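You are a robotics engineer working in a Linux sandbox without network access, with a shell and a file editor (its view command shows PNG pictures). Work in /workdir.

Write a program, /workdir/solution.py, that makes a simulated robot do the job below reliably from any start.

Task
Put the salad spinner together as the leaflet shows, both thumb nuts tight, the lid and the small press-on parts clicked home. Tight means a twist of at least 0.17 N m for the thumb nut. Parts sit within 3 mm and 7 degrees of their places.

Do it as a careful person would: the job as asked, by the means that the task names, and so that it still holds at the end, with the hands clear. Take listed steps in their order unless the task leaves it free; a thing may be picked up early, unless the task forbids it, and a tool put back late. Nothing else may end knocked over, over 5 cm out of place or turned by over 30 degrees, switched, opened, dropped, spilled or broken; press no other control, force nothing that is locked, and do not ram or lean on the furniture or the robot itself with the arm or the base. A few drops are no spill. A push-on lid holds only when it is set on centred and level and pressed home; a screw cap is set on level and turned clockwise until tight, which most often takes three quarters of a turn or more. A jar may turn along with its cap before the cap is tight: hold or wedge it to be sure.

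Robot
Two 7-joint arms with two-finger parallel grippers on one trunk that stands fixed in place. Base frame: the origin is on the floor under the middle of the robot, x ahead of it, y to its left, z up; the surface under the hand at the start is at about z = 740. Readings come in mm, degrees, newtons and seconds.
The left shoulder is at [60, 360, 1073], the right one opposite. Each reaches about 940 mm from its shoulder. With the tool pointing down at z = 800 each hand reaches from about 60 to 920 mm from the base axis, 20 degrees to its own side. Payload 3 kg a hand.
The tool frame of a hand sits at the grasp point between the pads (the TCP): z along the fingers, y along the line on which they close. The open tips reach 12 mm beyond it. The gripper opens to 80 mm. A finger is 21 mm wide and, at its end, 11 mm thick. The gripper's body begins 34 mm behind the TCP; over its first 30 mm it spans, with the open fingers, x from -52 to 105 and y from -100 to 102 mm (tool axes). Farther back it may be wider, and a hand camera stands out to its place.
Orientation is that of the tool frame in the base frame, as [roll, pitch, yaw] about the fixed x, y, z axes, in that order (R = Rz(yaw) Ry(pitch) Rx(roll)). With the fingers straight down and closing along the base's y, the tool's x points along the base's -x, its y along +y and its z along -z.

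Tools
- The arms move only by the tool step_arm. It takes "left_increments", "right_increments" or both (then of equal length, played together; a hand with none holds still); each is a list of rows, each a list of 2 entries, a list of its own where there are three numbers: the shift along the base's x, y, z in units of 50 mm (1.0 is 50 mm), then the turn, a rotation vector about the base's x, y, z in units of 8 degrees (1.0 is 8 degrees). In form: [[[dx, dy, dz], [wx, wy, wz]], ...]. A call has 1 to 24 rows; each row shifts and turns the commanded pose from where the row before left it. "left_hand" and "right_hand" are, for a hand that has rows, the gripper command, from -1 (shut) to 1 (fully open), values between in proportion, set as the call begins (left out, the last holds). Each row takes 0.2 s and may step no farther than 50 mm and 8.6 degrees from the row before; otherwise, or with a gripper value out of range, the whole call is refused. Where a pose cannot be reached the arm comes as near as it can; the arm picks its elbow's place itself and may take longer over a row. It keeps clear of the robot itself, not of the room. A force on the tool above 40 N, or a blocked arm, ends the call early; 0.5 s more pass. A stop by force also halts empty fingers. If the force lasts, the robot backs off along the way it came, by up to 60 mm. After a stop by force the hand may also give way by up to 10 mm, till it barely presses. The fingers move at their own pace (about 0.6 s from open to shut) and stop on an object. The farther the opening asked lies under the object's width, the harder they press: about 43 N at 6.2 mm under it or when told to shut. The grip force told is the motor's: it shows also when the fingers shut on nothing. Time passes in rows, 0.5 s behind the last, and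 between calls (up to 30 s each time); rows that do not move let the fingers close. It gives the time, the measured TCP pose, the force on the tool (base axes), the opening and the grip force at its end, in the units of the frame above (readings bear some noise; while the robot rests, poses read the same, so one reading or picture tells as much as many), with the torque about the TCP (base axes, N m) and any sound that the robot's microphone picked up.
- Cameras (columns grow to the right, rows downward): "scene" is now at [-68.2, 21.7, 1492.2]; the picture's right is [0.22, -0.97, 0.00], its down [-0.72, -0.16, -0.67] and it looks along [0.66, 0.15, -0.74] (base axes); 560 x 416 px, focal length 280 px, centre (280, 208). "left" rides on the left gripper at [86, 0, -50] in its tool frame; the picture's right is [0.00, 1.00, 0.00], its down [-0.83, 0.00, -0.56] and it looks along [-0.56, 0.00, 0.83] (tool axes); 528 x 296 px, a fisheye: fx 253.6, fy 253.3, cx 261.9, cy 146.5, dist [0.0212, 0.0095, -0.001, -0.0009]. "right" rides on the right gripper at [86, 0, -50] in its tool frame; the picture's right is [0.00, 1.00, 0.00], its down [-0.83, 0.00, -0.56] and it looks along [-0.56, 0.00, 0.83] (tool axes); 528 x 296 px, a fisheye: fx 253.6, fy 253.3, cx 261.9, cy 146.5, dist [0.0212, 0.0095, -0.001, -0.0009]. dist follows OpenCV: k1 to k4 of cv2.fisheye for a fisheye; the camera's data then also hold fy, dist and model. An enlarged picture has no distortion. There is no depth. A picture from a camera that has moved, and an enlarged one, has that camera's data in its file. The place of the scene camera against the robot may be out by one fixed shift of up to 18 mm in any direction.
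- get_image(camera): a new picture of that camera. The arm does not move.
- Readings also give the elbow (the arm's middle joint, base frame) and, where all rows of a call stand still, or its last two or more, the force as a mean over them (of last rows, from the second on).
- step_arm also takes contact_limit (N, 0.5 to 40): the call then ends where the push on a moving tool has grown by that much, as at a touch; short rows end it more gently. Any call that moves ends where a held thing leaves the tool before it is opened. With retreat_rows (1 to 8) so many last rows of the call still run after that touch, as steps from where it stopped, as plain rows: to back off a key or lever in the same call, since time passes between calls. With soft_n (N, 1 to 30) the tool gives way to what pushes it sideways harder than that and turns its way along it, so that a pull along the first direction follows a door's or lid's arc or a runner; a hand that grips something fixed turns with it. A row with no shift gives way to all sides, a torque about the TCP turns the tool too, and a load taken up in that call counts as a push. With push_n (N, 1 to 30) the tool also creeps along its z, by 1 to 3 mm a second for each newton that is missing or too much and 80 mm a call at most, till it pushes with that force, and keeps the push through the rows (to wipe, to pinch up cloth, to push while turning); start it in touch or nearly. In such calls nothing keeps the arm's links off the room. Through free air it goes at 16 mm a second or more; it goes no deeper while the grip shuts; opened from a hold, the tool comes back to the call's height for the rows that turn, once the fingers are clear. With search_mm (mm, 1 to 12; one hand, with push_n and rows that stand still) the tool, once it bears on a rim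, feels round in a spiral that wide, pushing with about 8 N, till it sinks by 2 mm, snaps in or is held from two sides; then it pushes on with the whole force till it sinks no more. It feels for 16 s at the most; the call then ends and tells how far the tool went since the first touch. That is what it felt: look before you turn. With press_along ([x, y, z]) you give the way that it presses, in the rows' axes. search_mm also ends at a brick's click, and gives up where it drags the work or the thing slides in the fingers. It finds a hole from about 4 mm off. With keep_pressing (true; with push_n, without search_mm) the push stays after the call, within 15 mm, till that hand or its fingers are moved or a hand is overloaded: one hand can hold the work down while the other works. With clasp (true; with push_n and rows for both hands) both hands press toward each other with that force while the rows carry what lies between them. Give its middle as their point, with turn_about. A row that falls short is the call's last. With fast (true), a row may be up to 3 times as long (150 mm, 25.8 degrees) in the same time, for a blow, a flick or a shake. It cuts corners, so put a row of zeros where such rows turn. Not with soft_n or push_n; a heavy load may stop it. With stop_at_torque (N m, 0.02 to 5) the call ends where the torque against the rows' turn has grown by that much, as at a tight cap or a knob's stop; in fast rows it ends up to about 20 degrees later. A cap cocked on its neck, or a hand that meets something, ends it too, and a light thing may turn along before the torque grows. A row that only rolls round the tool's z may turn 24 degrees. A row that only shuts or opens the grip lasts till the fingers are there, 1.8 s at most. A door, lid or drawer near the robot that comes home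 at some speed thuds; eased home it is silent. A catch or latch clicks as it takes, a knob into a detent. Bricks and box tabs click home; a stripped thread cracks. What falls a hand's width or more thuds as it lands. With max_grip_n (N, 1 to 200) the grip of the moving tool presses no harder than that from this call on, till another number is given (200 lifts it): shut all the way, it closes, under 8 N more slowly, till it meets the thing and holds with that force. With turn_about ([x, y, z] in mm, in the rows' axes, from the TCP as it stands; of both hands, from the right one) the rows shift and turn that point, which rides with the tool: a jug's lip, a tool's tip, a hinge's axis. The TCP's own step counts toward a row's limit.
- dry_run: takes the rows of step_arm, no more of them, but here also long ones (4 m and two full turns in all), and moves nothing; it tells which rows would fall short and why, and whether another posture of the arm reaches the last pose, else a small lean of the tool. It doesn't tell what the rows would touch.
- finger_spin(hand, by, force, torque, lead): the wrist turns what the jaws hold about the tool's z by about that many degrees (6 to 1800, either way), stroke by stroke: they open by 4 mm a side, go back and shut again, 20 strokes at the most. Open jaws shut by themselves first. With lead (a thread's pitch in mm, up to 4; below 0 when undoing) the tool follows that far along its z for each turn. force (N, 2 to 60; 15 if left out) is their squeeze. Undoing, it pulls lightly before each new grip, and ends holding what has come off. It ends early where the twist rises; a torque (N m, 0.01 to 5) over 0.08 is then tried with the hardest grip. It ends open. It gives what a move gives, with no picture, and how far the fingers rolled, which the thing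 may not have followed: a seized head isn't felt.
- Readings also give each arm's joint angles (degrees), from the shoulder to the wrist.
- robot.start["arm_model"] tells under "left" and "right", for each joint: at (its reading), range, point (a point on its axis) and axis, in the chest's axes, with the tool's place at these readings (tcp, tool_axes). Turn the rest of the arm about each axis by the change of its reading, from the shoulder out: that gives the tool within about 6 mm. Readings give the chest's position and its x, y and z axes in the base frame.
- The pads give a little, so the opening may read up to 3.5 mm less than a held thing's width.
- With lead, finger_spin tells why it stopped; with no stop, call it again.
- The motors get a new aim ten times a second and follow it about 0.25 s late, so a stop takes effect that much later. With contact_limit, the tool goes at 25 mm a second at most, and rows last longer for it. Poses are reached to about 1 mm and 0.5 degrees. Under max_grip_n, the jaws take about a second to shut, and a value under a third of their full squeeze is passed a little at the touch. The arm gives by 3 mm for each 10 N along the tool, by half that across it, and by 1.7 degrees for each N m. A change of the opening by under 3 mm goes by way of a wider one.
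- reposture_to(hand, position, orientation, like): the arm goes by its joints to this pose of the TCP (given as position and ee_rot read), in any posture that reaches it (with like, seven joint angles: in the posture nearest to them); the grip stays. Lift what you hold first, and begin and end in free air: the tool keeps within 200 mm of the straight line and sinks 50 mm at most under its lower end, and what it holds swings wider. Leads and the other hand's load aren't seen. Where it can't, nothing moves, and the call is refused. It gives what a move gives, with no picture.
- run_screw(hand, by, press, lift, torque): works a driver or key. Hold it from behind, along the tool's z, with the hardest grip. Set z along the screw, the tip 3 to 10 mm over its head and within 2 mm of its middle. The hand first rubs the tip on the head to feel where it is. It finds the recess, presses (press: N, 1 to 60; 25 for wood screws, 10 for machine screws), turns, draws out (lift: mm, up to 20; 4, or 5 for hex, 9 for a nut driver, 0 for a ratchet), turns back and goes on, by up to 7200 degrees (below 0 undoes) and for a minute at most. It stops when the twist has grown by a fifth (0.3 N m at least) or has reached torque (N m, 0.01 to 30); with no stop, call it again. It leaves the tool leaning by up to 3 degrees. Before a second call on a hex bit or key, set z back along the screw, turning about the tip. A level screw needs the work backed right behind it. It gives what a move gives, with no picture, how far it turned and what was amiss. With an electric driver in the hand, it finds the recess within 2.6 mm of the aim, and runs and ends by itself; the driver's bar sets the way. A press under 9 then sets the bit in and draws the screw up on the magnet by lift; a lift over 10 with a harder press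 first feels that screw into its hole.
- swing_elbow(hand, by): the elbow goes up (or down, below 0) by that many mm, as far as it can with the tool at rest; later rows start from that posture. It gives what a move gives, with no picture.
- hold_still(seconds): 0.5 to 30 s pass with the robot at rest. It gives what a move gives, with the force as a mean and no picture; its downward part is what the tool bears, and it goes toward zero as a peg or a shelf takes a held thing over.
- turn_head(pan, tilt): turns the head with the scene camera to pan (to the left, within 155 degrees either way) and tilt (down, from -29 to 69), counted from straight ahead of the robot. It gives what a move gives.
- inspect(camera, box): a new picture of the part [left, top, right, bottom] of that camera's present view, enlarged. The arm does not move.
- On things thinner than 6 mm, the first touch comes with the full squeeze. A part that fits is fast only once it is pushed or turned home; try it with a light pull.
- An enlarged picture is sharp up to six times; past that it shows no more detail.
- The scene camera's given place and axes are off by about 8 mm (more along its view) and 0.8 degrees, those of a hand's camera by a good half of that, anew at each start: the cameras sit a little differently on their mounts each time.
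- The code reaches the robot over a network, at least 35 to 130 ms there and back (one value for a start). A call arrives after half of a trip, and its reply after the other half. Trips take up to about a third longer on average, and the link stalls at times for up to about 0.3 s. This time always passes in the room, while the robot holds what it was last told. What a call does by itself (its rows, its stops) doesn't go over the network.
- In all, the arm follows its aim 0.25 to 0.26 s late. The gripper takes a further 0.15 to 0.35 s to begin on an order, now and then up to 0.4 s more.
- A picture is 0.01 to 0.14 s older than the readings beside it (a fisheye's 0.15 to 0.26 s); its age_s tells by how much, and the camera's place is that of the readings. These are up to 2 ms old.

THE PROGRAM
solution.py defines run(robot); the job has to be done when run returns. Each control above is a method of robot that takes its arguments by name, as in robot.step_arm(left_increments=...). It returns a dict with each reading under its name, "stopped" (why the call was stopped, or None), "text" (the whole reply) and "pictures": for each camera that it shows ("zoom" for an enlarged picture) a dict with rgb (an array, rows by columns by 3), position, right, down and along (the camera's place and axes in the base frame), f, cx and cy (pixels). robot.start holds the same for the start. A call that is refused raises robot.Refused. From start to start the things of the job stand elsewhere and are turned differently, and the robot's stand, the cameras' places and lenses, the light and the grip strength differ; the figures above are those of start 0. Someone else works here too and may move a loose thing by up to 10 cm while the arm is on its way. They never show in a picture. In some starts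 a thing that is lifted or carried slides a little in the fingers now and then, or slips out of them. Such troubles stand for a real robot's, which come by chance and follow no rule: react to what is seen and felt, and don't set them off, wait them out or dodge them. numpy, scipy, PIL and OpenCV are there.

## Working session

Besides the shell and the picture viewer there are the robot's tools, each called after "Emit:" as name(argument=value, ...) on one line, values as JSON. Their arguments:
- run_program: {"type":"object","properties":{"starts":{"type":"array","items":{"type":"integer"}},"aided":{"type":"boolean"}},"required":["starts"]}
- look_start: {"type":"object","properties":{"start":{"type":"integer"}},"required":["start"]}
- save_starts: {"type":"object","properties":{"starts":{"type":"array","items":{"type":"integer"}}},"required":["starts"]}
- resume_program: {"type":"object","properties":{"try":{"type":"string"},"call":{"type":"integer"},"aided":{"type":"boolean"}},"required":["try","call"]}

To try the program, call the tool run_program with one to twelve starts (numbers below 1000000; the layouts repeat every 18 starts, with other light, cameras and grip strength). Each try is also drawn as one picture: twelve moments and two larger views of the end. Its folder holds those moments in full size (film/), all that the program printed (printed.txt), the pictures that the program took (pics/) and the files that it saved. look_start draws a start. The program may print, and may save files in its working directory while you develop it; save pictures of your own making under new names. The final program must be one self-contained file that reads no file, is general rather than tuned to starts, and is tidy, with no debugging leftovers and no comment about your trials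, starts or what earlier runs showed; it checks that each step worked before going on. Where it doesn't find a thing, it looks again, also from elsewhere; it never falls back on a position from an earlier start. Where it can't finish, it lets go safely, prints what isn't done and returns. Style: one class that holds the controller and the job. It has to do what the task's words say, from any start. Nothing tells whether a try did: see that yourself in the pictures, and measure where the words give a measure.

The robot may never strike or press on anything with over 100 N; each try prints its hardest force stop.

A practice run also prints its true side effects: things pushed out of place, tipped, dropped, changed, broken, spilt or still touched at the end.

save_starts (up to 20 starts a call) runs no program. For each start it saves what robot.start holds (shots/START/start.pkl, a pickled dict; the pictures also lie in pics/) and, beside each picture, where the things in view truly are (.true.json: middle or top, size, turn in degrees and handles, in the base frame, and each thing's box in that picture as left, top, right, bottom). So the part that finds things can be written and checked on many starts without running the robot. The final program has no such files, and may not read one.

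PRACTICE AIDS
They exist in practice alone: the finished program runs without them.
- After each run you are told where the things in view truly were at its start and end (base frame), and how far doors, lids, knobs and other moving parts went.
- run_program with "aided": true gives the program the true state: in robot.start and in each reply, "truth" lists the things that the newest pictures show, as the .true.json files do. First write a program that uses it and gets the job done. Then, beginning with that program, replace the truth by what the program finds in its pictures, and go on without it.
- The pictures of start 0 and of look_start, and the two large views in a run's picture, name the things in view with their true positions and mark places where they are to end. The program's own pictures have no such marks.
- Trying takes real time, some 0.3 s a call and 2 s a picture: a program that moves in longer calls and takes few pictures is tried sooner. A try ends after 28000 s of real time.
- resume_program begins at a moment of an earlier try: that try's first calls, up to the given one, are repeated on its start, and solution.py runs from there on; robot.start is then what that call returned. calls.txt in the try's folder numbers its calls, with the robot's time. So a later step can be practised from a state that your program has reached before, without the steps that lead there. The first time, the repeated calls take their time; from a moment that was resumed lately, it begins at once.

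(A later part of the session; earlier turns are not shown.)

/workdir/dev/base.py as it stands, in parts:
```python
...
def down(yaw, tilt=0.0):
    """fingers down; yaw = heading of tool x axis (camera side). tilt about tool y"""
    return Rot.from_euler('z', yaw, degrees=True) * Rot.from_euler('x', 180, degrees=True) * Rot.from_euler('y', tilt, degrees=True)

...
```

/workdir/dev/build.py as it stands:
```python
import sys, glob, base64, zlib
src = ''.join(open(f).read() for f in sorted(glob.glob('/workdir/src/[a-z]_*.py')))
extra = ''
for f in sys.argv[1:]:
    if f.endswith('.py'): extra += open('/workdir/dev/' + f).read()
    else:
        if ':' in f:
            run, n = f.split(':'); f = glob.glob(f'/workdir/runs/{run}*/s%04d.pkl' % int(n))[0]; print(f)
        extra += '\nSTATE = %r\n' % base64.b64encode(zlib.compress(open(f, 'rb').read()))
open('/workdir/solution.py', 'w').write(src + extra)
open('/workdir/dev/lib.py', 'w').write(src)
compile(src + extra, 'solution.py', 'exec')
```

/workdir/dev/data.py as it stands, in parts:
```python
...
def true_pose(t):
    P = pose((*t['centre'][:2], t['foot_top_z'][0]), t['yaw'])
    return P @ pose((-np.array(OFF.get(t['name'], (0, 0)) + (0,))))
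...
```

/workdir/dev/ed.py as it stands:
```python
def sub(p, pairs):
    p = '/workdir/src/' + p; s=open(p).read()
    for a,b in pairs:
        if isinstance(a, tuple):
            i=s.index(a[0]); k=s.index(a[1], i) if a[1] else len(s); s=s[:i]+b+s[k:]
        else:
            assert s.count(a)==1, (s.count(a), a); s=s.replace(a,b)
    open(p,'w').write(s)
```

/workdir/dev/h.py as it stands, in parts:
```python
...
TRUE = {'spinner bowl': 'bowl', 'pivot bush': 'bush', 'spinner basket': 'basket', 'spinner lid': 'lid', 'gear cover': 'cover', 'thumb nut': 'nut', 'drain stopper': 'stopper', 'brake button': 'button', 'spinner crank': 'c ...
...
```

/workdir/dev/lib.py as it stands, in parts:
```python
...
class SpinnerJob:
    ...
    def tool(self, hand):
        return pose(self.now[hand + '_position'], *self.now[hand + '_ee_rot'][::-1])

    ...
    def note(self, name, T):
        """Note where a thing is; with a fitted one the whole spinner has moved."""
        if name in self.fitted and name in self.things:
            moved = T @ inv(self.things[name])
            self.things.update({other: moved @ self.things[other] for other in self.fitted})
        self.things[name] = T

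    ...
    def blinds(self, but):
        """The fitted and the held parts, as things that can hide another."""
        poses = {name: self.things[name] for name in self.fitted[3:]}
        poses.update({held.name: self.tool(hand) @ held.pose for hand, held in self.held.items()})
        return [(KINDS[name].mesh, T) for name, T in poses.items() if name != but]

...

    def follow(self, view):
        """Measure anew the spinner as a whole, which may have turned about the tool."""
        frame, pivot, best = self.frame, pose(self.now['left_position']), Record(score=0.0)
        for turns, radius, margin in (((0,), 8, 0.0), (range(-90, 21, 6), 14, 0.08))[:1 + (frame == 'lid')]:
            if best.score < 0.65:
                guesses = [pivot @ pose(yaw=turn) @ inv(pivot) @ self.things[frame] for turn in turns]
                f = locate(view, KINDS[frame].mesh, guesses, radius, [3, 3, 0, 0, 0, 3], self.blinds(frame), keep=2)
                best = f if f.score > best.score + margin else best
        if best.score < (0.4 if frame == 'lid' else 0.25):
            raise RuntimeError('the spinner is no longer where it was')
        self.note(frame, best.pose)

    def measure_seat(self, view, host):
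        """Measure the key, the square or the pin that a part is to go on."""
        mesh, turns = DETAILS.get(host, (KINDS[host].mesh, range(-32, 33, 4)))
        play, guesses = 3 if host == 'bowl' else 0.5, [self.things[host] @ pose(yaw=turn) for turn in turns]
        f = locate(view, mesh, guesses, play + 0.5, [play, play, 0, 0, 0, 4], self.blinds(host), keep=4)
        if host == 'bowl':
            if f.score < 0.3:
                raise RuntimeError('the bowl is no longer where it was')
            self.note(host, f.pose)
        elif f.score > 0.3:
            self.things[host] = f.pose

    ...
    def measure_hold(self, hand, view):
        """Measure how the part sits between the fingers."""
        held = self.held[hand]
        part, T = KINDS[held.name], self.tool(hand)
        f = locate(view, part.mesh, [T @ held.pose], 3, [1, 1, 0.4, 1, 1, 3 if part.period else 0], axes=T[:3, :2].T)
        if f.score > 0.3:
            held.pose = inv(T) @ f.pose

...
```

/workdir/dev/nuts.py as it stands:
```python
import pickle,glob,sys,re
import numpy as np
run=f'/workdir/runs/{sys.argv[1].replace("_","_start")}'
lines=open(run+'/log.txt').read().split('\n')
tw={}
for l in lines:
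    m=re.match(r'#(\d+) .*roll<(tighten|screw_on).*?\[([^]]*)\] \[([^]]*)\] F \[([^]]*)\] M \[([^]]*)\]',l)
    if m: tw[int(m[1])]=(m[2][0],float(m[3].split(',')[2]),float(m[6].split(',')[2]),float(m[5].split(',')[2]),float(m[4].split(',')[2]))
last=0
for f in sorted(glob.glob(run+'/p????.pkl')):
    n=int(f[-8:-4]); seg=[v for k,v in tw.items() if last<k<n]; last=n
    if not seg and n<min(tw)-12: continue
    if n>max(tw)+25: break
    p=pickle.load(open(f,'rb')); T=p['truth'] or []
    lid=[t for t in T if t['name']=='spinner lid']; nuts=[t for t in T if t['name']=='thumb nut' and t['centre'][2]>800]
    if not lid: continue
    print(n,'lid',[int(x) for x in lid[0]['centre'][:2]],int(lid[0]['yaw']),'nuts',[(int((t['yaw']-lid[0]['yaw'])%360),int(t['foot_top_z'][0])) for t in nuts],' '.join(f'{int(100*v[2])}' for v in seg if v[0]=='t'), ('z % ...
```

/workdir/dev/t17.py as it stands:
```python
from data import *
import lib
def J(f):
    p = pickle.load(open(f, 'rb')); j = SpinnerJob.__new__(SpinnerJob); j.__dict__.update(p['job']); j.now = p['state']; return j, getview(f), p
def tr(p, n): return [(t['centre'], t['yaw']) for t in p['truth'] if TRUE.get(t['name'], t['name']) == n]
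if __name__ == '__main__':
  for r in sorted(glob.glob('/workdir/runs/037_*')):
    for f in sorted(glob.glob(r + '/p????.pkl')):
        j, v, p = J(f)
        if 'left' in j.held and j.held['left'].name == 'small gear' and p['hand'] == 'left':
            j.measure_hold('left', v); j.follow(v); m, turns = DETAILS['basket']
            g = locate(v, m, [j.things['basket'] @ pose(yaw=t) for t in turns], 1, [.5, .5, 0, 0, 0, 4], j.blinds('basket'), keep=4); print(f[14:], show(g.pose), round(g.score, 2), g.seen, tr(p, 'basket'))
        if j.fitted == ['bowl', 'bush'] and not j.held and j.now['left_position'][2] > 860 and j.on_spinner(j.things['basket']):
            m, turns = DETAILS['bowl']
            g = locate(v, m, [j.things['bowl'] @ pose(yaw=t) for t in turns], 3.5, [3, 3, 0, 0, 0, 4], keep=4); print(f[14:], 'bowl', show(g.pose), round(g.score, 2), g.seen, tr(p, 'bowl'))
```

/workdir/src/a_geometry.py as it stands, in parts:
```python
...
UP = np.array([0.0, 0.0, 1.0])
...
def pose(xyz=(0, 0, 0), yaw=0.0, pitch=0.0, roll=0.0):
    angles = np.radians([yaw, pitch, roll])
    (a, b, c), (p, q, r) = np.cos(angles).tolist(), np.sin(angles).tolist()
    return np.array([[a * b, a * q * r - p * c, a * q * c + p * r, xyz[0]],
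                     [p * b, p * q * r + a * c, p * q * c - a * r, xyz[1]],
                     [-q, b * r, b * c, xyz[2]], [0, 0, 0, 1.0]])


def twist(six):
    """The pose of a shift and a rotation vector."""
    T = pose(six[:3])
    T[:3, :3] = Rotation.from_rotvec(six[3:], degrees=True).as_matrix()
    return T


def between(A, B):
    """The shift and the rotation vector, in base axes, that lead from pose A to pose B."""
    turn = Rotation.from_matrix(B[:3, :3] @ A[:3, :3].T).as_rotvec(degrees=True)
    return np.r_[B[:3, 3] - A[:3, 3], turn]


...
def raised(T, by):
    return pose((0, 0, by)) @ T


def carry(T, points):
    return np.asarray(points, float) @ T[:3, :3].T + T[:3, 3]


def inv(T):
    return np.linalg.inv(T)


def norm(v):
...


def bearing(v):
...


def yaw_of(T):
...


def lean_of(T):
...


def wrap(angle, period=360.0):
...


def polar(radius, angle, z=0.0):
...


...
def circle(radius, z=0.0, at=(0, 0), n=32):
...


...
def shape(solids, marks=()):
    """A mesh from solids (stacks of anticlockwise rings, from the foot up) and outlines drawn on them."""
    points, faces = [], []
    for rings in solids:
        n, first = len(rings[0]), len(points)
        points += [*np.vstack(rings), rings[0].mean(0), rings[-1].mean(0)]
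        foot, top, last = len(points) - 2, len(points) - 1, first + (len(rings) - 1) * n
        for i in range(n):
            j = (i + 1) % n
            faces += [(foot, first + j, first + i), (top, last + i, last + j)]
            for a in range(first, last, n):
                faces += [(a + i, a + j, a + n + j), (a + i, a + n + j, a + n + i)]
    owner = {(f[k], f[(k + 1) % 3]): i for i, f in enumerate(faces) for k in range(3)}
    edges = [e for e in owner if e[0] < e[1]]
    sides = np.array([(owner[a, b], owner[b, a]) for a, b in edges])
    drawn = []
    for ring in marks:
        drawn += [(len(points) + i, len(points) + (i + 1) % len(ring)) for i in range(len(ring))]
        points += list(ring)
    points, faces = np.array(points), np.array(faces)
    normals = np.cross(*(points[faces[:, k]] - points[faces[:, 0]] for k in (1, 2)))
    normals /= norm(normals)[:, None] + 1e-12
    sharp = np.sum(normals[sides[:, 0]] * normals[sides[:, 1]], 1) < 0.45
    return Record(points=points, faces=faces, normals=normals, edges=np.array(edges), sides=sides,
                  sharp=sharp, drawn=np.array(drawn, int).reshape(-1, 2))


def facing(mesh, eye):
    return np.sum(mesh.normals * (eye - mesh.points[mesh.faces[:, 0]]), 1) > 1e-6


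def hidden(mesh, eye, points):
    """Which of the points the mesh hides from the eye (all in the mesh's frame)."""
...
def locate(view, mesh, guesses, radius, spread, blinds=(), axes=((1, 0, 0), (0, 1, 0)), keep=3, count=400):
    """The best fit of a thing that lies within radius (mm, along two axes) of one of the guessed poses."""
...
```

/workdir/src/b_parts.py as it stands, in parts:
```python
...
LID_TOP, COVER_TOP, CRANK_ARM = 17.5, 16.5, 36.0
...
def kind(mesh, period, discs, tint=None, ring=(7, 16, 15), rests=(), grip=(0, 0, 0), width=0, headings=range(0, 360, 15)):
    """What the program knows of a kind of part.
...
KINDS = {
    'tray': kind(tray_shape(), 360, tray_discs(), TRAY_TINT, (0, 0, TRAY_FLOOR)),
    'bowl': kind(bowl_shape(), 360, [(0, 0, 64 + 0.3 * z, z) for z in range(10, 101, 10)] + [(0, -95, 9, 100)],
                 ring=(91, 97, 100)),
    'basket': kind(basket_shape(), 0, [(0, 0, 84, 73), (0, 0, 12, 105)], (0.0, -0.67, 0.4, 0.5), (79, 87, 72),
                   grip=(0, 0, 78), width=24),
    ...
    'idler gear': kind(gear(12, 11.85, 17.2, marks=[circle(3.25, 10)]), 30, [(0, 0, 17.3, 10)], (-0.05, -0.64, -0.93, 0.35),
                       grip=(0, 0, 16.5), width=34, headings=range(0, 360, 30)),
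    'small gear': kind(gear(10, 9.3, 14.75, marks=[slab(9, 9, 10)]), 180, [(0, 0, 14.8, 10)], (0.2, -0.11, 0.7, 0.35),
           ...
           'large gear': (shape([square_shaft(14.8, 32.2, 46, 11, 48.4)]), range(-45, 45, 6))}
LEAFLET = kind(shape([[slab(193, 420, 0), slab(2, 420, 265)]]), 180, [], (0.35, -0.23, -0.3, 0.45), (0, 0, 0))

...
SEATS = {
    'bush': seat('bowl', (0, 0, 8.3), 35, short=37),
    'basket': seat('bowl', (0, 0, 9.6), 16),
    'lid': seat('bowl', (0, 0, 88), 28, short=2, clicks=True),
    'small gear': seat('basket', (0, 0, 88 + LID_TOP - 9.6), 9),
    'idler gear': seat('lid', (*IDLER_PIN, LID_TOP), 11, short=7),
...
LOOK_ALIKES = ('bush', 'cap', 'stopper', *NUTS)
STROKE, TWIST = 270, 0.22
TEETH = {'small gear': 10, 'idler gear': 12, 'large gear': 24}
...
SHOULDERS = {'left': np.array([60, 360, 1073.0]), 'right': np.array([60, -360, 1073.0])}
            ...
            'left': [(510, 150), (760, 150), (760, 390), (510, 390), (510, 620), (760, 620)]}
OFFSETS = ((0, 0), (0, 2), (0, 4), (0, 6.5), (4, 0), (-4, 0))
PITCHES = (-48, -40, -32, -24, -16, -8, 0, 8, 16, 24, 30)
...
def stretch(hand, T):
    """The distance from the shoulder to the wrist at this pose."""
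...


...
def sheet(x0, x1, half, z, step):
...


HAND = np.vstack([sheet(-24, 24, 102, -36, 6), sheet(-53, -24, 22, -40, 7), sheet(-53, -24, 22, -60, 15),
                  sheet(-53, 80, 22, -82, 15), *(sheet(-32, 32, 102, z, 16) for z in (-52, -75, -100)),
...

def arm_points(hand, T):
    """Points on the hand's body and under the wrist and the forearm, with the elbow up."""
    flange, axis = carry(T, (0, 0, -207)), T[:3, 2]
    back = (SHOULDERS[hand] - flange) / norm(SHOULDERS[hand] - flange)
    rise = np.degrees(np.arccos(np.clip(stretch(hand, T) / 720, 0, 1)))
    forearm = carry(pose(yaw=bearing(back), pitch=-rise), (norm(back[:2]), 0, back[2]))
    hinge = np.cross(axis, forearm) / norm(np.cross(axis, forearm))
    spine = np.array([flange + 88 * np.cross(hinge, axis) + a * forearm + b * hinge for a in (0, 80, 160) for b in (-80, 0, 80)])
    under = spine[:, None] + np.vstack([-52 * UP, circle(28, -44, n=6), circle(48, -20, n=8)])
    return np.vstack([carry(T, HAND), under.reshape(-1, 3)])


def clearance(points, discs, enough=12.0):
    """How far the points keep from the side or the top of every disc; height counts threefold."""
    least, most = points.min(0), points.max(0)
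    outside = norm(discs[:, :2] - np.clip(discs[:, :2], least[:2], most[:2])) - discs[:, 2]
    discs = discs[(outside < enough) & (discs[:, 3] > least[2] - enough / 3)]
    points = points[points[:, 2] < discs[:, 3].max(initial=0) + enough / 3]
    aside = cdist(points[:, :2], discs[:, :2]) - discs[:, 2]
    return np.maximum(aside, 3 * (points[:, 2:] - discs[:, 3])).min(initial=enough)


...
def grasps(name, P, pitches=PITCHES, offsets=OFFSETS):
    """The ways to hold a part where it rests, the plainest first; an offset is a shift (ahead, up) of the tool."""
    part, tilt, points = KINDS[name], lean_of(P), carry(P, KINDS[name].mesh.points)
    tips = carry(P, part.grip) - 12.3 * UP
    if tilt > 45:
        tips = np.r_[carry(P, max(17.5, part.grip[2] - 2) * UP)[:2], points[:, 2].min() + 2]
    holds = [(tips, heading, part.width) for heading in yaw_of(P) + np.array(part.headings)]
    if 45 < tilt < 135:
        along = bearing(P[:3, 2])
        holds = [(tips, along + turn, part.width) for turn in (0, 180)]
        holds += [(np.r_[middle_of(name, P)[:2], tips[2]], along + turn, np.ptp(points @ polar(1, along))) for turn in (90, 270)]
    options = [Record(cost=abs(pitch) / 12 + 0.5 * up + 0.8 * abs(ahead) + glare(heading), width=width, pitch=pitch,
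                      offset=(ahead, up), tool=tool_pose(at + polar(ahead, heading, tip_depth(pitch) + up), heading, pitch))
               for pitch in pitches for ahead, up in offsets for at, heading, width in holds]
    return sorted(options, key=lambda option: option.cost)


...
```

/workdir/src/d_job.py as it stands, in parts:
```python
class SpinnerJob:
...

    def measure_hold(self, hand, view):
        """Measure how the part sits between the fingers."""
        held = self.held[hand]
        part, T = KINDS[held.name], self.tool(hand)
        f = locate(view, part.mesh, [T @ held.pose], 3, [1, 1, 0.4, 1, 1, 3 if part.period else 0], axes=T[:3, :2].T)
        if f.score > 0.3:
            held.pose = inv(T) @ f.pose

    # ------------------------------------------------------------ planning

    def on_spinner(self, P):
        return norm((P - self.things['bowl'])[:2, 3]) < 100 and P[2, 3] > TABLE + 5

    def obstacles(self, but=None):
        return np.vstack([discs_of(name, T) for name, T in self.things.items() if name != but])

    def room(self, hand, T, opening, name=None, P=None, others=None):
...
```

```bash
cd /workdir; grep -h -E '^#22[1-5] ' runs/039_start0/log.txt | cut -c1-150; cd dev; export OMP_NUM_THREADS=1 OPENBLAS_NUM_THREADS=1; cat > t20.py <<'E'
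from t17 import *
from multiprocessing import Pool
def one(r):
    out=[]
    for f in sorted(glob.glob(r + '/p????.pkl')):
        j, v, p = J(f)
        if 'left' in j.held and p['hand']=='left' and p['truth'] and j.held['left'].name not in ('bush','basket','lid'):
            h=j.held['left']; T=j.tool('left'); before=T@h.pose
            j.measure_hold('left', v); P=T@h.pose
            try: j.follow(v)
            except RuntimeError: continue
            c=[t for t in p['truth'] if TRUE.get(t['name'],t['name'])==h.name.rstrip(' 12') and t['foot_top_z'][0]>780]
            L=[t for t in p['truth'] if t['name']=='spinner lid']
            if not c or not L: continue
            t=min(c,key=lambda t:norm(np.array(t['centre'])-P[:3,3])); Q=true_pose(t); Lq=true_pose(L[0])
            seat=carry(inv(j.things['lid']),P[:3,3]); 
            e=(P-Q)[:2,3]; el=(carry(j.things['lid'],seat)-carry(Lq,seat))[:2]
            out.append(f"{h.name[:5]} {norm(e-el):.1f}/{wrap(yaw_of(j.things['lid'])-yaw_of(Lq)):.1f}"+(f"/{wrap(yaw_of(P)-yaw_of(Q),KINDS[h.name].period):.0f}" if KINDS[h.name].period else ''))
    return r[-7:]+' '+' | '.join(out)
if __name__=='__main__':
    for s in Pool(2).imap(one,sorted(glob.glob('/workdir/runs/%s_*' % sys.argv[1]))): print(s)
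E
timeout 500 python t20.py 039
```

```text
#221 397s l  travel<bring<insert<insert<assemble<run< [562.1, 288.5, 954.2] [179.6, 15.9, -96.5] F [-0.2, 0.0, -1.0] M [-0.01, 0.02, 0.01] w 17.6 
#222 398s l  travel<bring<insert<insert<assemble<run< [563.3, 289.2, 949.0] [-179.8, 16.1, -96.4] F [0.0, -0.5, 0.0] M [0.04, 0.0, 0.02] w 17.6 
#223 398s l inspect picture<bring<insert<insert<assemble<run [563.3, 289.2, 949.0] [-179.8, 16.1, -96.4] F [0.0, -0.5, 0.0] M [0.04, 0.0, 0.02] w 17.6
#223 398s    locate cover [563.5 289.6 915.8  83.3  -0.1  -0.1] moved [ 0.2  0.   0.1  0.1  0.2 -0.1] score 0.86 296
#223 398s    locate lid [561.9 289.4 828.   82.5   0.    0. ] moved [-0.4  0.2  0.   0.   0.  -0.7] score 0.66 206
#224 399s l  sink<bring<insert<insert<assemble<run<ru [562.3, 289.1, 939.6] [-179.9, 16.0, -97.5] F [0.7, -1.1, -1.3] M [0.03, -0.02, 0.0] w 17.6 
#225 402s l  sink<work_in<insert<insert<assemble<run< [563.8, 288.0, 892.0] [-179.9, 16.0, -96.9] F [-0.4, 0.3, 1.0] M [0.02, 0.0, 0.05] w 17.6 {'stop
_start0 small 1.0/-0.6/0 | idler 0.4/0.9/-0 | large 0.8/0.2/0 | cover 16.7/-0.5/-1 | cover 17.0/-0.6/-0 | nut 1 0.5/-0.6 | nut 2 0.6/-0.3 | butto 2.1/-0.4 | stopp 1.2/-1.0 | crank 14.9/-0.5/-1 | cap 0.6/-0.1 | grip 1.4/-1.2
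_start1 small 0.3/0.1/1
start11 small 0.2/0.9/1 | idler 0.6/0.9/1 | large 0.8/0.9/15 | cover 16.7/0.8/1 | nut 1 0.3/0.6 | nut 2 1.2/0.1
start14 
_start2 small 0.6/0.6/0
_start3 small 0.7/-0.2/-0
_start4 small 1.4/-0.0/-0 | idler 1.2/0.5/-1 | large 0.9/-0.4/-16 | cover 16.9/0.0/-1 | nut 1 0.8/0.2 | nut 2 0.7/-0.4 | butto 0.2/-0.7 | stopp 1.4/-0.7 | crank 15.1/0.3/-1 | cap 0.3/-0.1 | grip 1.4/-0.3
_start5 small 0.8/-0.2/-0
_start6 
_start8 small 0.7/0.5/-0 | idler 0.9/0.3/-0 | large 1.1/0.2/-15 | cover 16.6/0.5/-1 | nut 1 1.0/0.2 | nut 2 0.8/0.1 | butto 1.2/0.0 | stopp 2.3/-0.1 | crank 15.0/0.3/-0 | cap 0.5/0.2 | grip 1.0/0.1
```

```bash
cd /workdir/dev; cp -r ../src /workdir/src_039
python - <<'E'
from ed import sub
sub('a_geometry.py', [
("""    return Record(points=points, faces=faces, normals=normals, edges=np.array(edges), sides=sides,
                  sharp=sharp, drawn=np.array(drawn, int).reshape(-1, 2))
""", """    return Record(points=points, faces=faces, normals=normals, edges=np.array(edges), sides=sides,
                  sharp=sharp, drawn=np.array(drawn, int).reshape(-1, 2), solids=solids, marks=marks)


def stacked(lower, upper, z):
    \"\"\"One mesh of two, the upper standing at height z on the lower.\"\"\"
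    return shape([*lower.solids, *([ring + z * UP for ring in rings] for rings in upper.solids)],
                 [*lower.marks, *(ring + z * UP for ring in upper.marks)])
"""),
])
sub('b_parts.py', [
("grip=(0, 0, 16.5), width=34", "grip=(0, 0, 15), width=34"),
("LEAFLET = kind(", "COVERED_LID = stacked(KINDS['lid'].mesh, KINDS['cover'].mesh, LID_TOP)\nLEAFLET = kind("),
(("HAND = np.vstack(", "SLIDE = "), """HAND = np.vstack([sheet(-24, 24, 102, -36, 6), sheet(-53, -24, 22, -40, 7), sheet(-46, 32, 102, -48, 10),
                  *(sheet(-54, 32, 102, z, 14) for z in (-57, -78, -100)), sheet(32, 80, 22, -82, 12),
                  carry(pose((94, 0, -62), pitch=-34), np.vstack([sheet(-14, 14, 15, z, 8) for z in (-14, 0, 14)])),
                  sheet(-20, 20, 95, -130, 16), *(circle(47, z, n=20) for z in (-112, -135, -160))])
"""),
(("def arm_points(", "def clearance("), '''def wrist_points(hand, T):
    """Points under the wrist and the forearm, with the elbow up; each stands for a disc of radius WRIST_GAP."""
    flange, axis = carry(T, (0, 0, -207)), T[:3, 2]
    back = (SHOULDERS[hand] - flange) / norm(SHOULDERS[hand] - flange)
    rise = np.degrees(np.arccos(np.clip(stretch(hand, T) / 720, 0, 1)))
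    forearm = carry(pose(yaw=bearing(back), pitch=-rise), (norm(back[:2]), 0, back[2]))
    hinge = np.cross(axis, forearm) / norm(np.cross(axis, forearm))
    spine = flange + 88 * np.cross(hinge, axis) + sheet(0, 160, 80, 0, 34)[:, :2] @ [forearm, hinge]
    return np.vstack([spine - 56 * UP, (spine[:, None] + circle(24, -32, n=6)).reshape(-1, 3)])


'''),
("OFFSETS = ((0, 0)", "WRIST_GAP = 24\nOFFSETS = ((0, 0)"),
("""               for pitch in pitches for ahead, up in offsets for at, heading, width in holds]
""", """               for pitch in pitches for ahead, up in offsets for at, heading, width in holds
               if at[2] + up + polar(7, abs(pitch))[1] < points[:, 2].max() - 3.6]
"""),
("STROKE, TWIST = 270, 0.22", "STROKE, SWING, TIGHT, VERY_TIGHT = 270, 45, 0.19, 0.27"),
])
E
cat > t21.py <<'E'
from t17 import *
from multiprocessing import Pool
def one(r):
    out=[]
    for f in sorted(glob.glob(r + '/p????.pkl')):
        j, v, p = J(f)
        L=[t for t in p['truth'] or [] if t['name']=='spinner lid']
        if 'cover' not in j.fitted or p['hand']!='left' or not L or j.now['left_position'][2]>990 or norm((j.tool('left')-j.things['lid'])[:2,3])>100: continue
        Q=true_pose(L[0]); row=[]
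        if lean_of(Q)>1 or abs(Q[2,3]-827.5)>2 or L[0]['tilt']: continue
        for mesh,bl in ((KINDS['lid'].mesh,j.blinds('lid')),(COVERED_LID,[b for b in j.blinds('cover') if b[1][2,3]>850 or b[0] is KINDS['large gear'].mesh])):
            g=locate(v,mesh,[j.things['lid']],8,[3,3,0,0,0,3],bl,keep=2)
            at=carry(inv(g.pose),j.now['left_position'])
            row+=[g.score,norm((carry(Q,at)-j.now['left_position'])[:2]),abs(wrap(yaw_of(g.pose)-yaw_of(Q)))]
        out.append([int(f[-8:-4])]+row)
    return r,np.array(out)
if __name__=='__main__':
    for r,a in Pool(2).imap(one,[f'/workdir/runs/039_start{s}' for s in (0,4,8,11)]):
        print(r[-7:],len(a),'mean',a.mean(0)[1:],'min',a.min(0)[[1,4]],'max',a.max(0)[[2,3,5,6]])
        for row in a[(a[:,5]>1.5)|(a[:,6]>1.5)|(a[:,4]<0.55)]: print('   ',row)
E
python build.py h.py e10.py; export OMP_NUM_THREADS=1 OPENBLAS_NUM_THREADS=1; timeout 550 python t21.py
```

```text
_start0 34 mean [0.76 0.75 0.53 0.62 0.61 0.43] min [0.52 0.46] max [2.41 1.42 1.25 1.06]
    [511.     0.76   0.56   0.02   0.54   0.07   0.11]
    [545.     0.75   0.6    0.01   0.53   0.36   0.07]
    [596.     0.52   2.41   0.42   0.46   0.82   0.52]
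    [603.     0.55   0.77   0.44   0.51   0.73   0.41]
_start4 42 mean [0.64 0.65 0.33 0.53 1.22 1.23] min [0.41 0.45] max [1.47 0.78 2.44 2.41]
    [271.     0.54   0.72   0.22   0.52   0.91   0.42]
    [289.     0.52   1.47   0.2    0.51   0.73   0.24]
    [297.     0.52   1.22   0.13   0.52   1.21   0.17]
    [305.     0.51   0.86   0.38   0.51   0.85   0.35]
    [321.     0.58   0.52   0.29   0.54   0.39   0.03]
    [329.     0.58   0.47   0.02   0.54   0.45   0.1 ]
    [377.     0.63   0.31   0.42   0.5    2.26   2.41]
    [386.     0.68   0.86   0.23   0.54   1.02   1.76]
    [394.     0.64   0.89   0.69   0.47   1.32   1.77]
    [402.     0.67   0.96   0.61   0.5    1.33   1.57]
    [411.     0.7    0.92   0.31   0.54   0.94   1.59]
    [420.     0.64   0.59   0.31   0.5    1.57   1.85]
    [428.     0.69   0.69   0.14   0.54   2.44   2.37]
    [436.     0.74   0.43   0.13   0.56   1.08   1.89]
    [445.     0.64   0.67   0.01   0.5    1.47   2.38]
    [453.     0.73   0.39   0.06   0.56   2.27   2.12]
    [461.     0.62   0.31   0.27   0.49   1.82   2.02]
    [472.     0.7    0.25   0.34   0.55   1.77   1.82]
    [481.     0.6    0.62   0.45   0.49   1.78   2.09]
    [489.     0.67   0.73   0.46   0.52   1.38   1.71]
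    [498.     0.62   0.77   0.58   0.51   1.67   2.04]
    [507.     0.58   0.72   0.59   0.47   1.89   2.1 ]
    [515.     0.66   0.56   0.38   0.51   1.57   1.75]
    [524.     0.65   0.47   0.42   0.51   1.96   1.98]
    [532.     0.61   0.43   0.06   0.48   1.99   2.36]
    [540.     0.67   0.47   0.21   0.51   1.39   1.89]
    [555.     0.59   0.5    0.17   0.45   1.72   1.04]
    [571.     0.41   0.6    0.67   0.49   0.75   1.01]
    [576.     0.49   0.44   0.64   0.51   0.48   0.96]
    [614.     0.73   0.67   0.78   0.52   0.31   0.54]
    [622.     0.62   0.2    0.18   0.48   0.44   0.06]
_start8 32 mean [0.67 0.89 0.39 0.52 0.9  0.28] min [0.5  0.44] max [4.03 4.03 2.25 0.96]
    [377.     0.61   0.98   0.21   0.51   1.46   0.28]
    [387.     0.59   1.1    0.03   0.48   0.67   0.51]
    [395.     0.54   1.36   0.33   0.46   1.41   0.18]
    [403.     0.54   1.42   0.09   0.46   1.23   0.73]
    [411.     0.57   1.69   0.54   0.46   1.3    0.04]
    [419.     0.58   2.27   0.58   0.47   2.25   0.15]
    [427.     0.58   2.08   0.38   0.47   1.7    0.21]
    [435.     0.59   1.51   0.43   0.49   1.06   0.03]
    [443.     0.61   1.24   0.25   0.48   0.66   0.61]
    [455.     0.64   0.99   0.37   0.53   2.09   0.22]
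    [506.     0.64   0.79   0.62   0.47   0.79   0.57]
    [514.     0.68   0.15   0.56   0.5    0.2    0.48]
    [523.     0.66   0.41   0.31   0.49   0.47   0.21]
    [531.     0.65   0.91   0.17   0.47   0.88   0.15]
    [543.     0.63   0.54   0.17   0.46   0.55   0.22]
    [551.     0.5    4.03   4.03   0.44   1.36   0.58]
    [559.     0.62   0.32   0.08   0.46   0.34   0.01]
    [567.     0.66   0.64   0.06   0.5    0.67   0.16]
    [576.     0.63   0.41   0.31   0.48   0.4    0.25]
    [585.     0.64   1.04   0.65   0.48   1.07   0.58]
    [596.     0.71   0.15   0.37   0.53   0.17   0.3 ]
    [655.     0.9    0.74   0.08   0.47   0.68   0.12]
    [664.     0.84   0.7    0.21   0.57   1.64   0.96]
start11 46 mean [0.64 1.44 1.28 0.47 1.39 0.91] min [0.47 0.38] max [5.66 6.65 4.09 4.18]
    [229.     0.75   0.41   0.55   0.51   1.3    0.1 ]
    [237.     0.68   1.16   0.54   0.46   1.11   0.68]
    [245.     0.61   0.16   0.08   0.45   1.24   0.05]
    [253.     0.65   0.32   0.23   0.46   1.13   0.41]
    [261.     0.67   0.83   0.05   0.46   1.41   0.18]
    [269.     0.63   0.92   0.36   0.47   1.45   0.28]
    [277.     0.69   0.41   0.16   0.46   0.42   0.17]
    [285.     0.68   0.62   0.61   0.5    1.39   0.42]
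    [293.     0.58   1.55   0.52   0.45   2.54   0.47]
    [311.     0.65   0.4    0.81   0.44   1.45   0.56]
    [319.     0.64   1.39   0.34   0.47   2.34   0.14]
    [331.     0.67   0.78   0.03   0.45   0.79   0.01]
    [340.     0.71   0.7    0.26   0.5    1.52   0.05]
    [352.     0.65   0.36   0.32   0.43   0.37   0.34]
    [360.     0.6    1.04   0.1    0.45   1.71   0.33]
    [372.     0.64   0.9    0.04   0.42   1.25   0.07]
    [380.     0.67   0.72   0.23   0.49   1.64   0.07]
    [392.     0.66   0.8    0.13   0.44   0.9    0.18]
    [400.     0.73   0.39   0.14   0.48   0.47   0.16]
    [412.     0.67   0.8    0.01   0.45   0.78   0.06]
    [420.     0.57   1.3    1.5    0.45   1.07   0.3 ]
    [436.     0.69   0.25   0.27   0.53   0.9    0.12]
    [456.     0.78   0.6    0.11   0.51   0.57   0.2 ]
    [468.     0.72   0.86   0.27   0.52   0.84   0.33]
    [476.     0.73   0.83   0.93   0.51   0.82   1.01]
    [484.     0.68   1.06   1.05   0.5    1.51   0.48]
    [493.     0.7    0.81   0.97   0.5    0.79   1.07]
    [501.     0.68   0.89   1.01   0.49   0.81   1.17]
    [509.     0.67   0.76   0.45   0.5    0.69   0.6 ]
    [518.     0.72   0.95   0.52   0.51   0.95   0.57]
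    [526.     0.68   1.02   0.6    0.49   0.97   0.85]
    [534.     0.55   1.86   2.61   0.47   0.45   0.95]
    [550.     0.52   5.66   6.65   0.45   3.35   4.18]
    [558.     0.73   1.08   0.6    0.5    1.56   1.21]
    [571.     0.7    1.07   0.64   0.53   1.05   0.7 ]
    [579.     0.47   2.52   2.82   0.41   2.01   1.92]
    [593.     0.52   4.45   4.61   0.45   4.09   4.15]
    [601.     0.53   4.58   4.75   0.46   1.67   1.61]
    [614.     0.7    0.58   0.9    0.52   0.53   0.97]
    [622.     0.54   3.55   2.98   0.45   2.5    1.27]
    [634.     0.56   3.63   3.96   0.46   1.84   1.69]
    [642.     0.57   3.58   3.94   0.47   3.56   3.91]
    [654.     0.72   0.2    0.34   0.52   0.15   0.42]
    [662.     0.69   0.83   0.52   0.5    0.76   0.62]
    [676.     0.55   4.36   5.25   0.45   3.12   3.89]
    [683.     0.48   4.5    5.12   0.38   2.41   2.8 ]
```

```bash
cd /workdir/dev; cp ../src_039/a_geometry.py ../src/; sed -i '/^COVERED_LID/d' ../src/b_parts.py; python - <<'E'
from ed import sub
sub('d_job.py', [
(("    def follow(", "    def measure_seat("), '''    def follow(self, view):
        """Measure anew the spinner as a whole, which may have slid or turned about the tool."""
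        frame, pivot = self.frame, pose(self.now['left_position'])
        mesh, was, blinds, spread = KINDS[frame].mesh, self.things[frame], self.blinds(frame), [3, 3, 0, 0, 0, 3]
        best = locate(view, mesh, [was], 8, spread, blinds, keep=2)
        for wide in (False, True) if frame == 'lid' else ():
            if wide and best.score < 0.55:
                guesses = [pivot @ pose(yaw=turn) @ inv(pivot) @ was for turn in range(-90, 21, 6)]
                f = locate(view, mesh, guesses, 14, spread, blinds, keep=3)
                best = f if f.score > best.score + 0.08 else best
            if best.score < 0.7:
                f = locate(view, mesh, [best.pose @ pose(yaw=turn) for turn in range(-12, 13, 3)], 2, spread, blinds)
                best = max(best, f, key=lambda f: f.score)
        if best.score < (0.36 if frame == 'lid' else 0.25):
            raise RuntimeError('the spinner is no longer where it was')
        self.note(frame, best.pose)

'''),
])
E
cat > t21.py <<'E'
from t17 import *
from multiprocessing import Pool
import lib
def one(r):
    out=[]; t0=time.process_time()
    for f in sorted(glob.glob(r + '/p????.pkl')):
        j, v, p = J(f)
        L=[t for t in p['truth'] or [] if t['name']=='spinner lid']
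        if 'lid' not in j.fitted or p['hand']!='left' or not L or j.now['left_position'][2]>990 or norm((j.tool('left')-j.things['lid'])[:2,3])>100: continue
        Q=true_pose(L[0])
        if abs(Q[2,3]-827.5)>2 or L[0]['tilt']: continue
        try: j.follow(v)
        except RuntimeError: print(f,'lost'); continue
        g=j.things['lid']; at=carry(inv(g),j.now['left_position'])
        out.append([int(f[-8:-4]),norm((carry(Q,at)-j.now['left_position'])[:2]),abs(wrap(yaw_of(g)-yaw_of(Q)))])
    return r,np.array(out),(time.process_time()-t0)/len(out)
if __name__=='__main__':
    for r,a,t in Pool(2).imap(one,[f'/workdir/runs/039_start{s}' for s in (0,4,8,11,3)]):
        print(r[-7:],len(a),'mean',a.mean(0)[1:],'max',a.max(0)[1:],'%.1fs'%t, *a[(a[:,1]>1.8)|(a[:,2]>1.5)])
E
python build.py h.py e10.py; export OMP_NUM_THREADS=1 OPENBLAS_NUM_THREADS=1; timeout 550 python t21.py
```

```text
_start0 43 mean [0.71 0.53] max [2.23 1.47] 0.3s [596.     2.19   1.47] [760.     1.98   1.18] [767.     2.23   1.21]
_start4 50 mean [0.68 0.35] max [1.56 0.83] 0.6s
_start8 41 mean [0.82 0.3 ] max [2.5  0.85] 0.5s [377.     1.88   0.28] [419.     2.5    0.85] [427.     2.08   0.38]
start11 54 mean [0.76 0.54] max [1.55 1.5 ] 0.4s [420.    1.3   1.5]
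_start3 2 mean [0.83 0.16] max [0.87 0.18] 0.7s
```

```bash
cd /workdir/dev; python - <<'E'
from ed import sub
sub('d_job.py', [
(("    def measure_hold(", "    # ------------------------------------------------------------ planning"), '''    def measure_hold(self, hand, view):
        """Measure how the part sits between the fingers, in which it may have slid down."""
        held = self.held[hand]
        part, T = KINDS[held.name], self.tool(hand)
        fits = [locate(view, part.mesh, [raised(T @ held.pose, -slid)], 3, [1, 1, 0.4, 1, 1, 3 if part.period else 0],
                       axes=T[:3, :2].T, keep=2) for slid in (0, 2, 4, 6, 8)]
        self.scores = [f.score for f in fits]
        f = max(fits, key=lambda f: f.score * (1.15 if f is fits[0] else 1))
        if f.score > 0.3:
            held.pose = inv(T) @ f.pose

'''),
])
E
cat > t22.py <<'E'
from t17 import *
from multiprocessing import Pool
import copy
def one(r):
    out=[]
    for f in sorted(glob.glob(r + '/p????.pkl')):
        j, v, p = J(f)
        if 'left' not in j.held or p['hand']!='left' or j.now['left_position'][2]<830: continue
        h=j.held['left']; T=j.tool('left'); P0=T@h.pose
        j.measure_hold('left',v); P1=T@h.pose; s1=j.scores
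        h.pose=inv(T)@raised(P0,5); j.measure_hold('left',v); P2=T@h.pose
        d1=between(P0,P1); d2=between(P1,P2)
        out.append((h.name,r[-11:],f'{d1[2]:.1f}/{d2[2]:.1f},{norm(d2[:2]):.1f}',np.round(s1,2)))
    return out
if __name__=='__main__':
    rows=[x for o in Pool(2).imap(one,[f'/workdir/runs/039_start{s}' for s in (0,4,8,11,3,1)]+['/workdir/runs/037_start17']) for x in o]
    for n in SEATS:
        R=[x for x in rows if x[0]==n]
        print(n,' '.join(x[2] for x in R),np.mean([x[3] for x in R],0))
E
python build.py h.py e10.py; export OMP_NUM_THREADS=1 OPENBLAS_NUM_THREADS=1; timeout 550 python t22.py
```

```text
bush  nan
basket -0.3/-0.3,1.1 -0.4/-0.2,0.1 -0.1/-0.4,0.4 0.0/0.5,0.9 -0.1/4.7,0.3 -0.3/-0.2,0.2 0.1/-0.1,1.0 -4.7/1.7,1.9 [0.58 0.51 0.39 0.42 0.38]
lid -0.1/-0.3,0.1 0.3/0.6,0.6 0.6/0.4,0.1 0.1/0.3,0.1 0.4/0.3,0.1 0.0/0.3,0.1 [0.8  0.58 0.43 0.34 0.3 ]
small gear 0.1/0.8,1.1 0.1/-0.8,1.2 -0.0/0.9,1.1 0.4/0.4,0.8 -0.0/-0.6,0.6 -0.0/0.8,1.2 [0.61 0.53 0.38 0.27 0.27]
idler gear -0.3/-0.5,0.7 -0.2/-0.8,1.1 -0.1/-0.8,1.1 0.1/0.5,0.7 [0.59 0.48 0.34 0.28 0.27]
large gear -0.1/-0.7,0.2 -0.1/-0.9,0.5 -0.1/-0.8,0.4 -0.1/-0.7,0.3 [0.59 0.49 0.38 0.3  0.26]
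cover 0.1/-0.1,0.1 0.1/-0.1,0.1 -0.3/-0.2,0.1 -0.1/-0.0,0.1 0.1/-0.1,0.1 [0.82 0.75 0.47 0.36 0.34]
nut 1 0.0/0.7,1.2 -0.2/-0.7,1.2 -0.0/-0.8,1.4 -0.1/-0.5,1.1 [0.81 0.64 0.39 0.34 0.32]
nut 2 0.0/0.7,1.2 -0.3/-0.5,0.8 0.1/0.8,1.2 0.2/0.6,1.3 0.2/1.3,2.8 [0.73 0.53 0.4  0.32 0.3 ]
button 0.2/0.6,1.0 -0.2/-0.5,0.6 -0.1/-0.7,0.7 [0.78 0.62 0.54 0.27 0.3 ]
stopper -0.5/-0.5,1.0 -1.9/0.7,1.0 -0.4/-0.6,1.0 [0.71 0.76 0.33 0.32 0.29]
crank 0.5/0.2,0.2 0.0/0.9,1.5 -0.0/0.9,1.5 [0.7  0.56 0.38 0.31 0.3 ]
cap 0.3/0.5,0.7 -0.0/-0.6,1.0 0.4/0.6,0.9 [0.81 0.53 0.4  0.3  0.35]
grip 0.1/0.3,0.4 -0.3/-0.3,0.3 -0.1/0.2,0.4 [0.85 0.55 0.45 0.37 0.36]
numpy/_core/fromnumeric.py:3860: RuntimeWarning: Mean of empty slice.
  return _methods._mean(a, axis=axis, dtype=dtype,
numpy/_core/_methods.py:144: RuntimeWarning: invalid value encountered in scalar divide
  ret = ret.dtype.type(ret / rcount)
```

```bash
cd /workdir/dev; python - <<'E'
from ed import sub
sub('d_job.py', [
(("    def measure_hold(", "    # ------------------------------------------------------------ planning"), '''    def measure_hold(self, hand, view):
        """Measure how the part sits between the fingers, in which it may have slid down."""
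        held = self.held[hand]
        part, T = KINDS[held.name], self.tool(hand)
        turns = [1, 1, 3 if part.period else 0]
        f = locate(view, part.mesh, [T @ held.pose], 3, [1, 1, 0.4, *turns], axes=T[:3, :2].T)
        slid = locate(view, part.mesh, [raised(T @ held.pose, -6)], 3.5, [0.4, 0.4, 2, *turns], axes=(T[:3, 1], UP))
        self.scores = [f.score, slid.score]
        f = slid if slid.score > 1.2 * f.score else f
        if f.score > 0.3:
            held.pose = inv(T) @ f.pose

'''),
])
E
python build.py h.py e10.py; export OMP_NUM_THREADS=1 OPENBLAS_NUM_THREADS=1; sed -i 's/<830/<800/' t22.py; timeout 550 python t22.py 2>&1 | head -14
```

```text
bush -0.7/-0.1,0.1 -0.4/0.2,0.4 -0.3/-0.1,0.0 -0.4/-0.2,0.2 -0.4/-0.0,0.0 -0.2/-0.0,0.0 -0.3/-0.0,0.1 [0.85 0.61]
basket -0.3/-0.0,0.0 -0.4/-0.1,0.1 -0.1/-0.2,0.4 0.0/0.1,0.2 -0.1/4.7,0.3 -0.3/0.1,0.3 0.1/0.0,0.3 -0.9/-2.5,1.9 [0.58 0.47]
lid -0.0/-0.1,0.3 0.4/-0.1,0.5 0.6/0.2,0.1 0.1/-0.0,0.2 0.4/-0.2,0.7 0.0/-0.0,0.1 [0.8  0.76]
small gear 0.3/0.3,0.4 0.1/0.1,0.2 -0.0/0.7,0.9 0.4/0.2,0.3 -0.0/0.6,1.0 0.2/0.2,0.2 [0.62 0.34]
idler gear -0.3/-0.1,0.0 -0.2/0.1,0.2 -0.1/-0.3,0.3 0.3/0.2,0.4 [0.59 0.37]
large gear -0.2/-0.4,0.2 -0.1/0.1,0.7 -0.1/0.2,0.5 -0.1/-0.0,0.1 [0.59 0.45]
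cover 0.1/-0.0,0.0 0.1/0.0,0.0 -0.4/-0.0,0.0 -0.1/0.0,0.1 0.1/-0.0,0.0 [0.82 0.57]
nut 1 0.2/0.1,0.1 -0.2/0.2,0.4 -0.0/-0.3,0.5 -0.1/-0.1,0.3 [0.82 0.33]
nut 2 0.0/-0.2,0.3 -0.3/0.4,0.8 0.1/-0.3,0.6 0.2/0.1,0.3 0.4/-0.4,0.9 [0.73 0.35]
button 0.2/0.1,0.1 -0.2/0.1,0.3 -0.1/0.2,0.3 [0.78 0.31]
stopper -0.6/-0.2,0.3 -0.7/5.4,5.6 -0.6/5.3,5.6 [0.74 0.31]
crank 0.5/0.2,0.3 0.0/0.5,0.9 -0.0/-0.1,0.3 [0.7  0.32]
cap 0.3/0.3,0.5 0.1/0.0,0.1 0.3/0.3,0.5 [0.82 0.53]
grip 0.1/-0.0,0.1 -0.3/0.1,0.2 -0.0/-0.0,0.1 [0.85 0.5 ]
```

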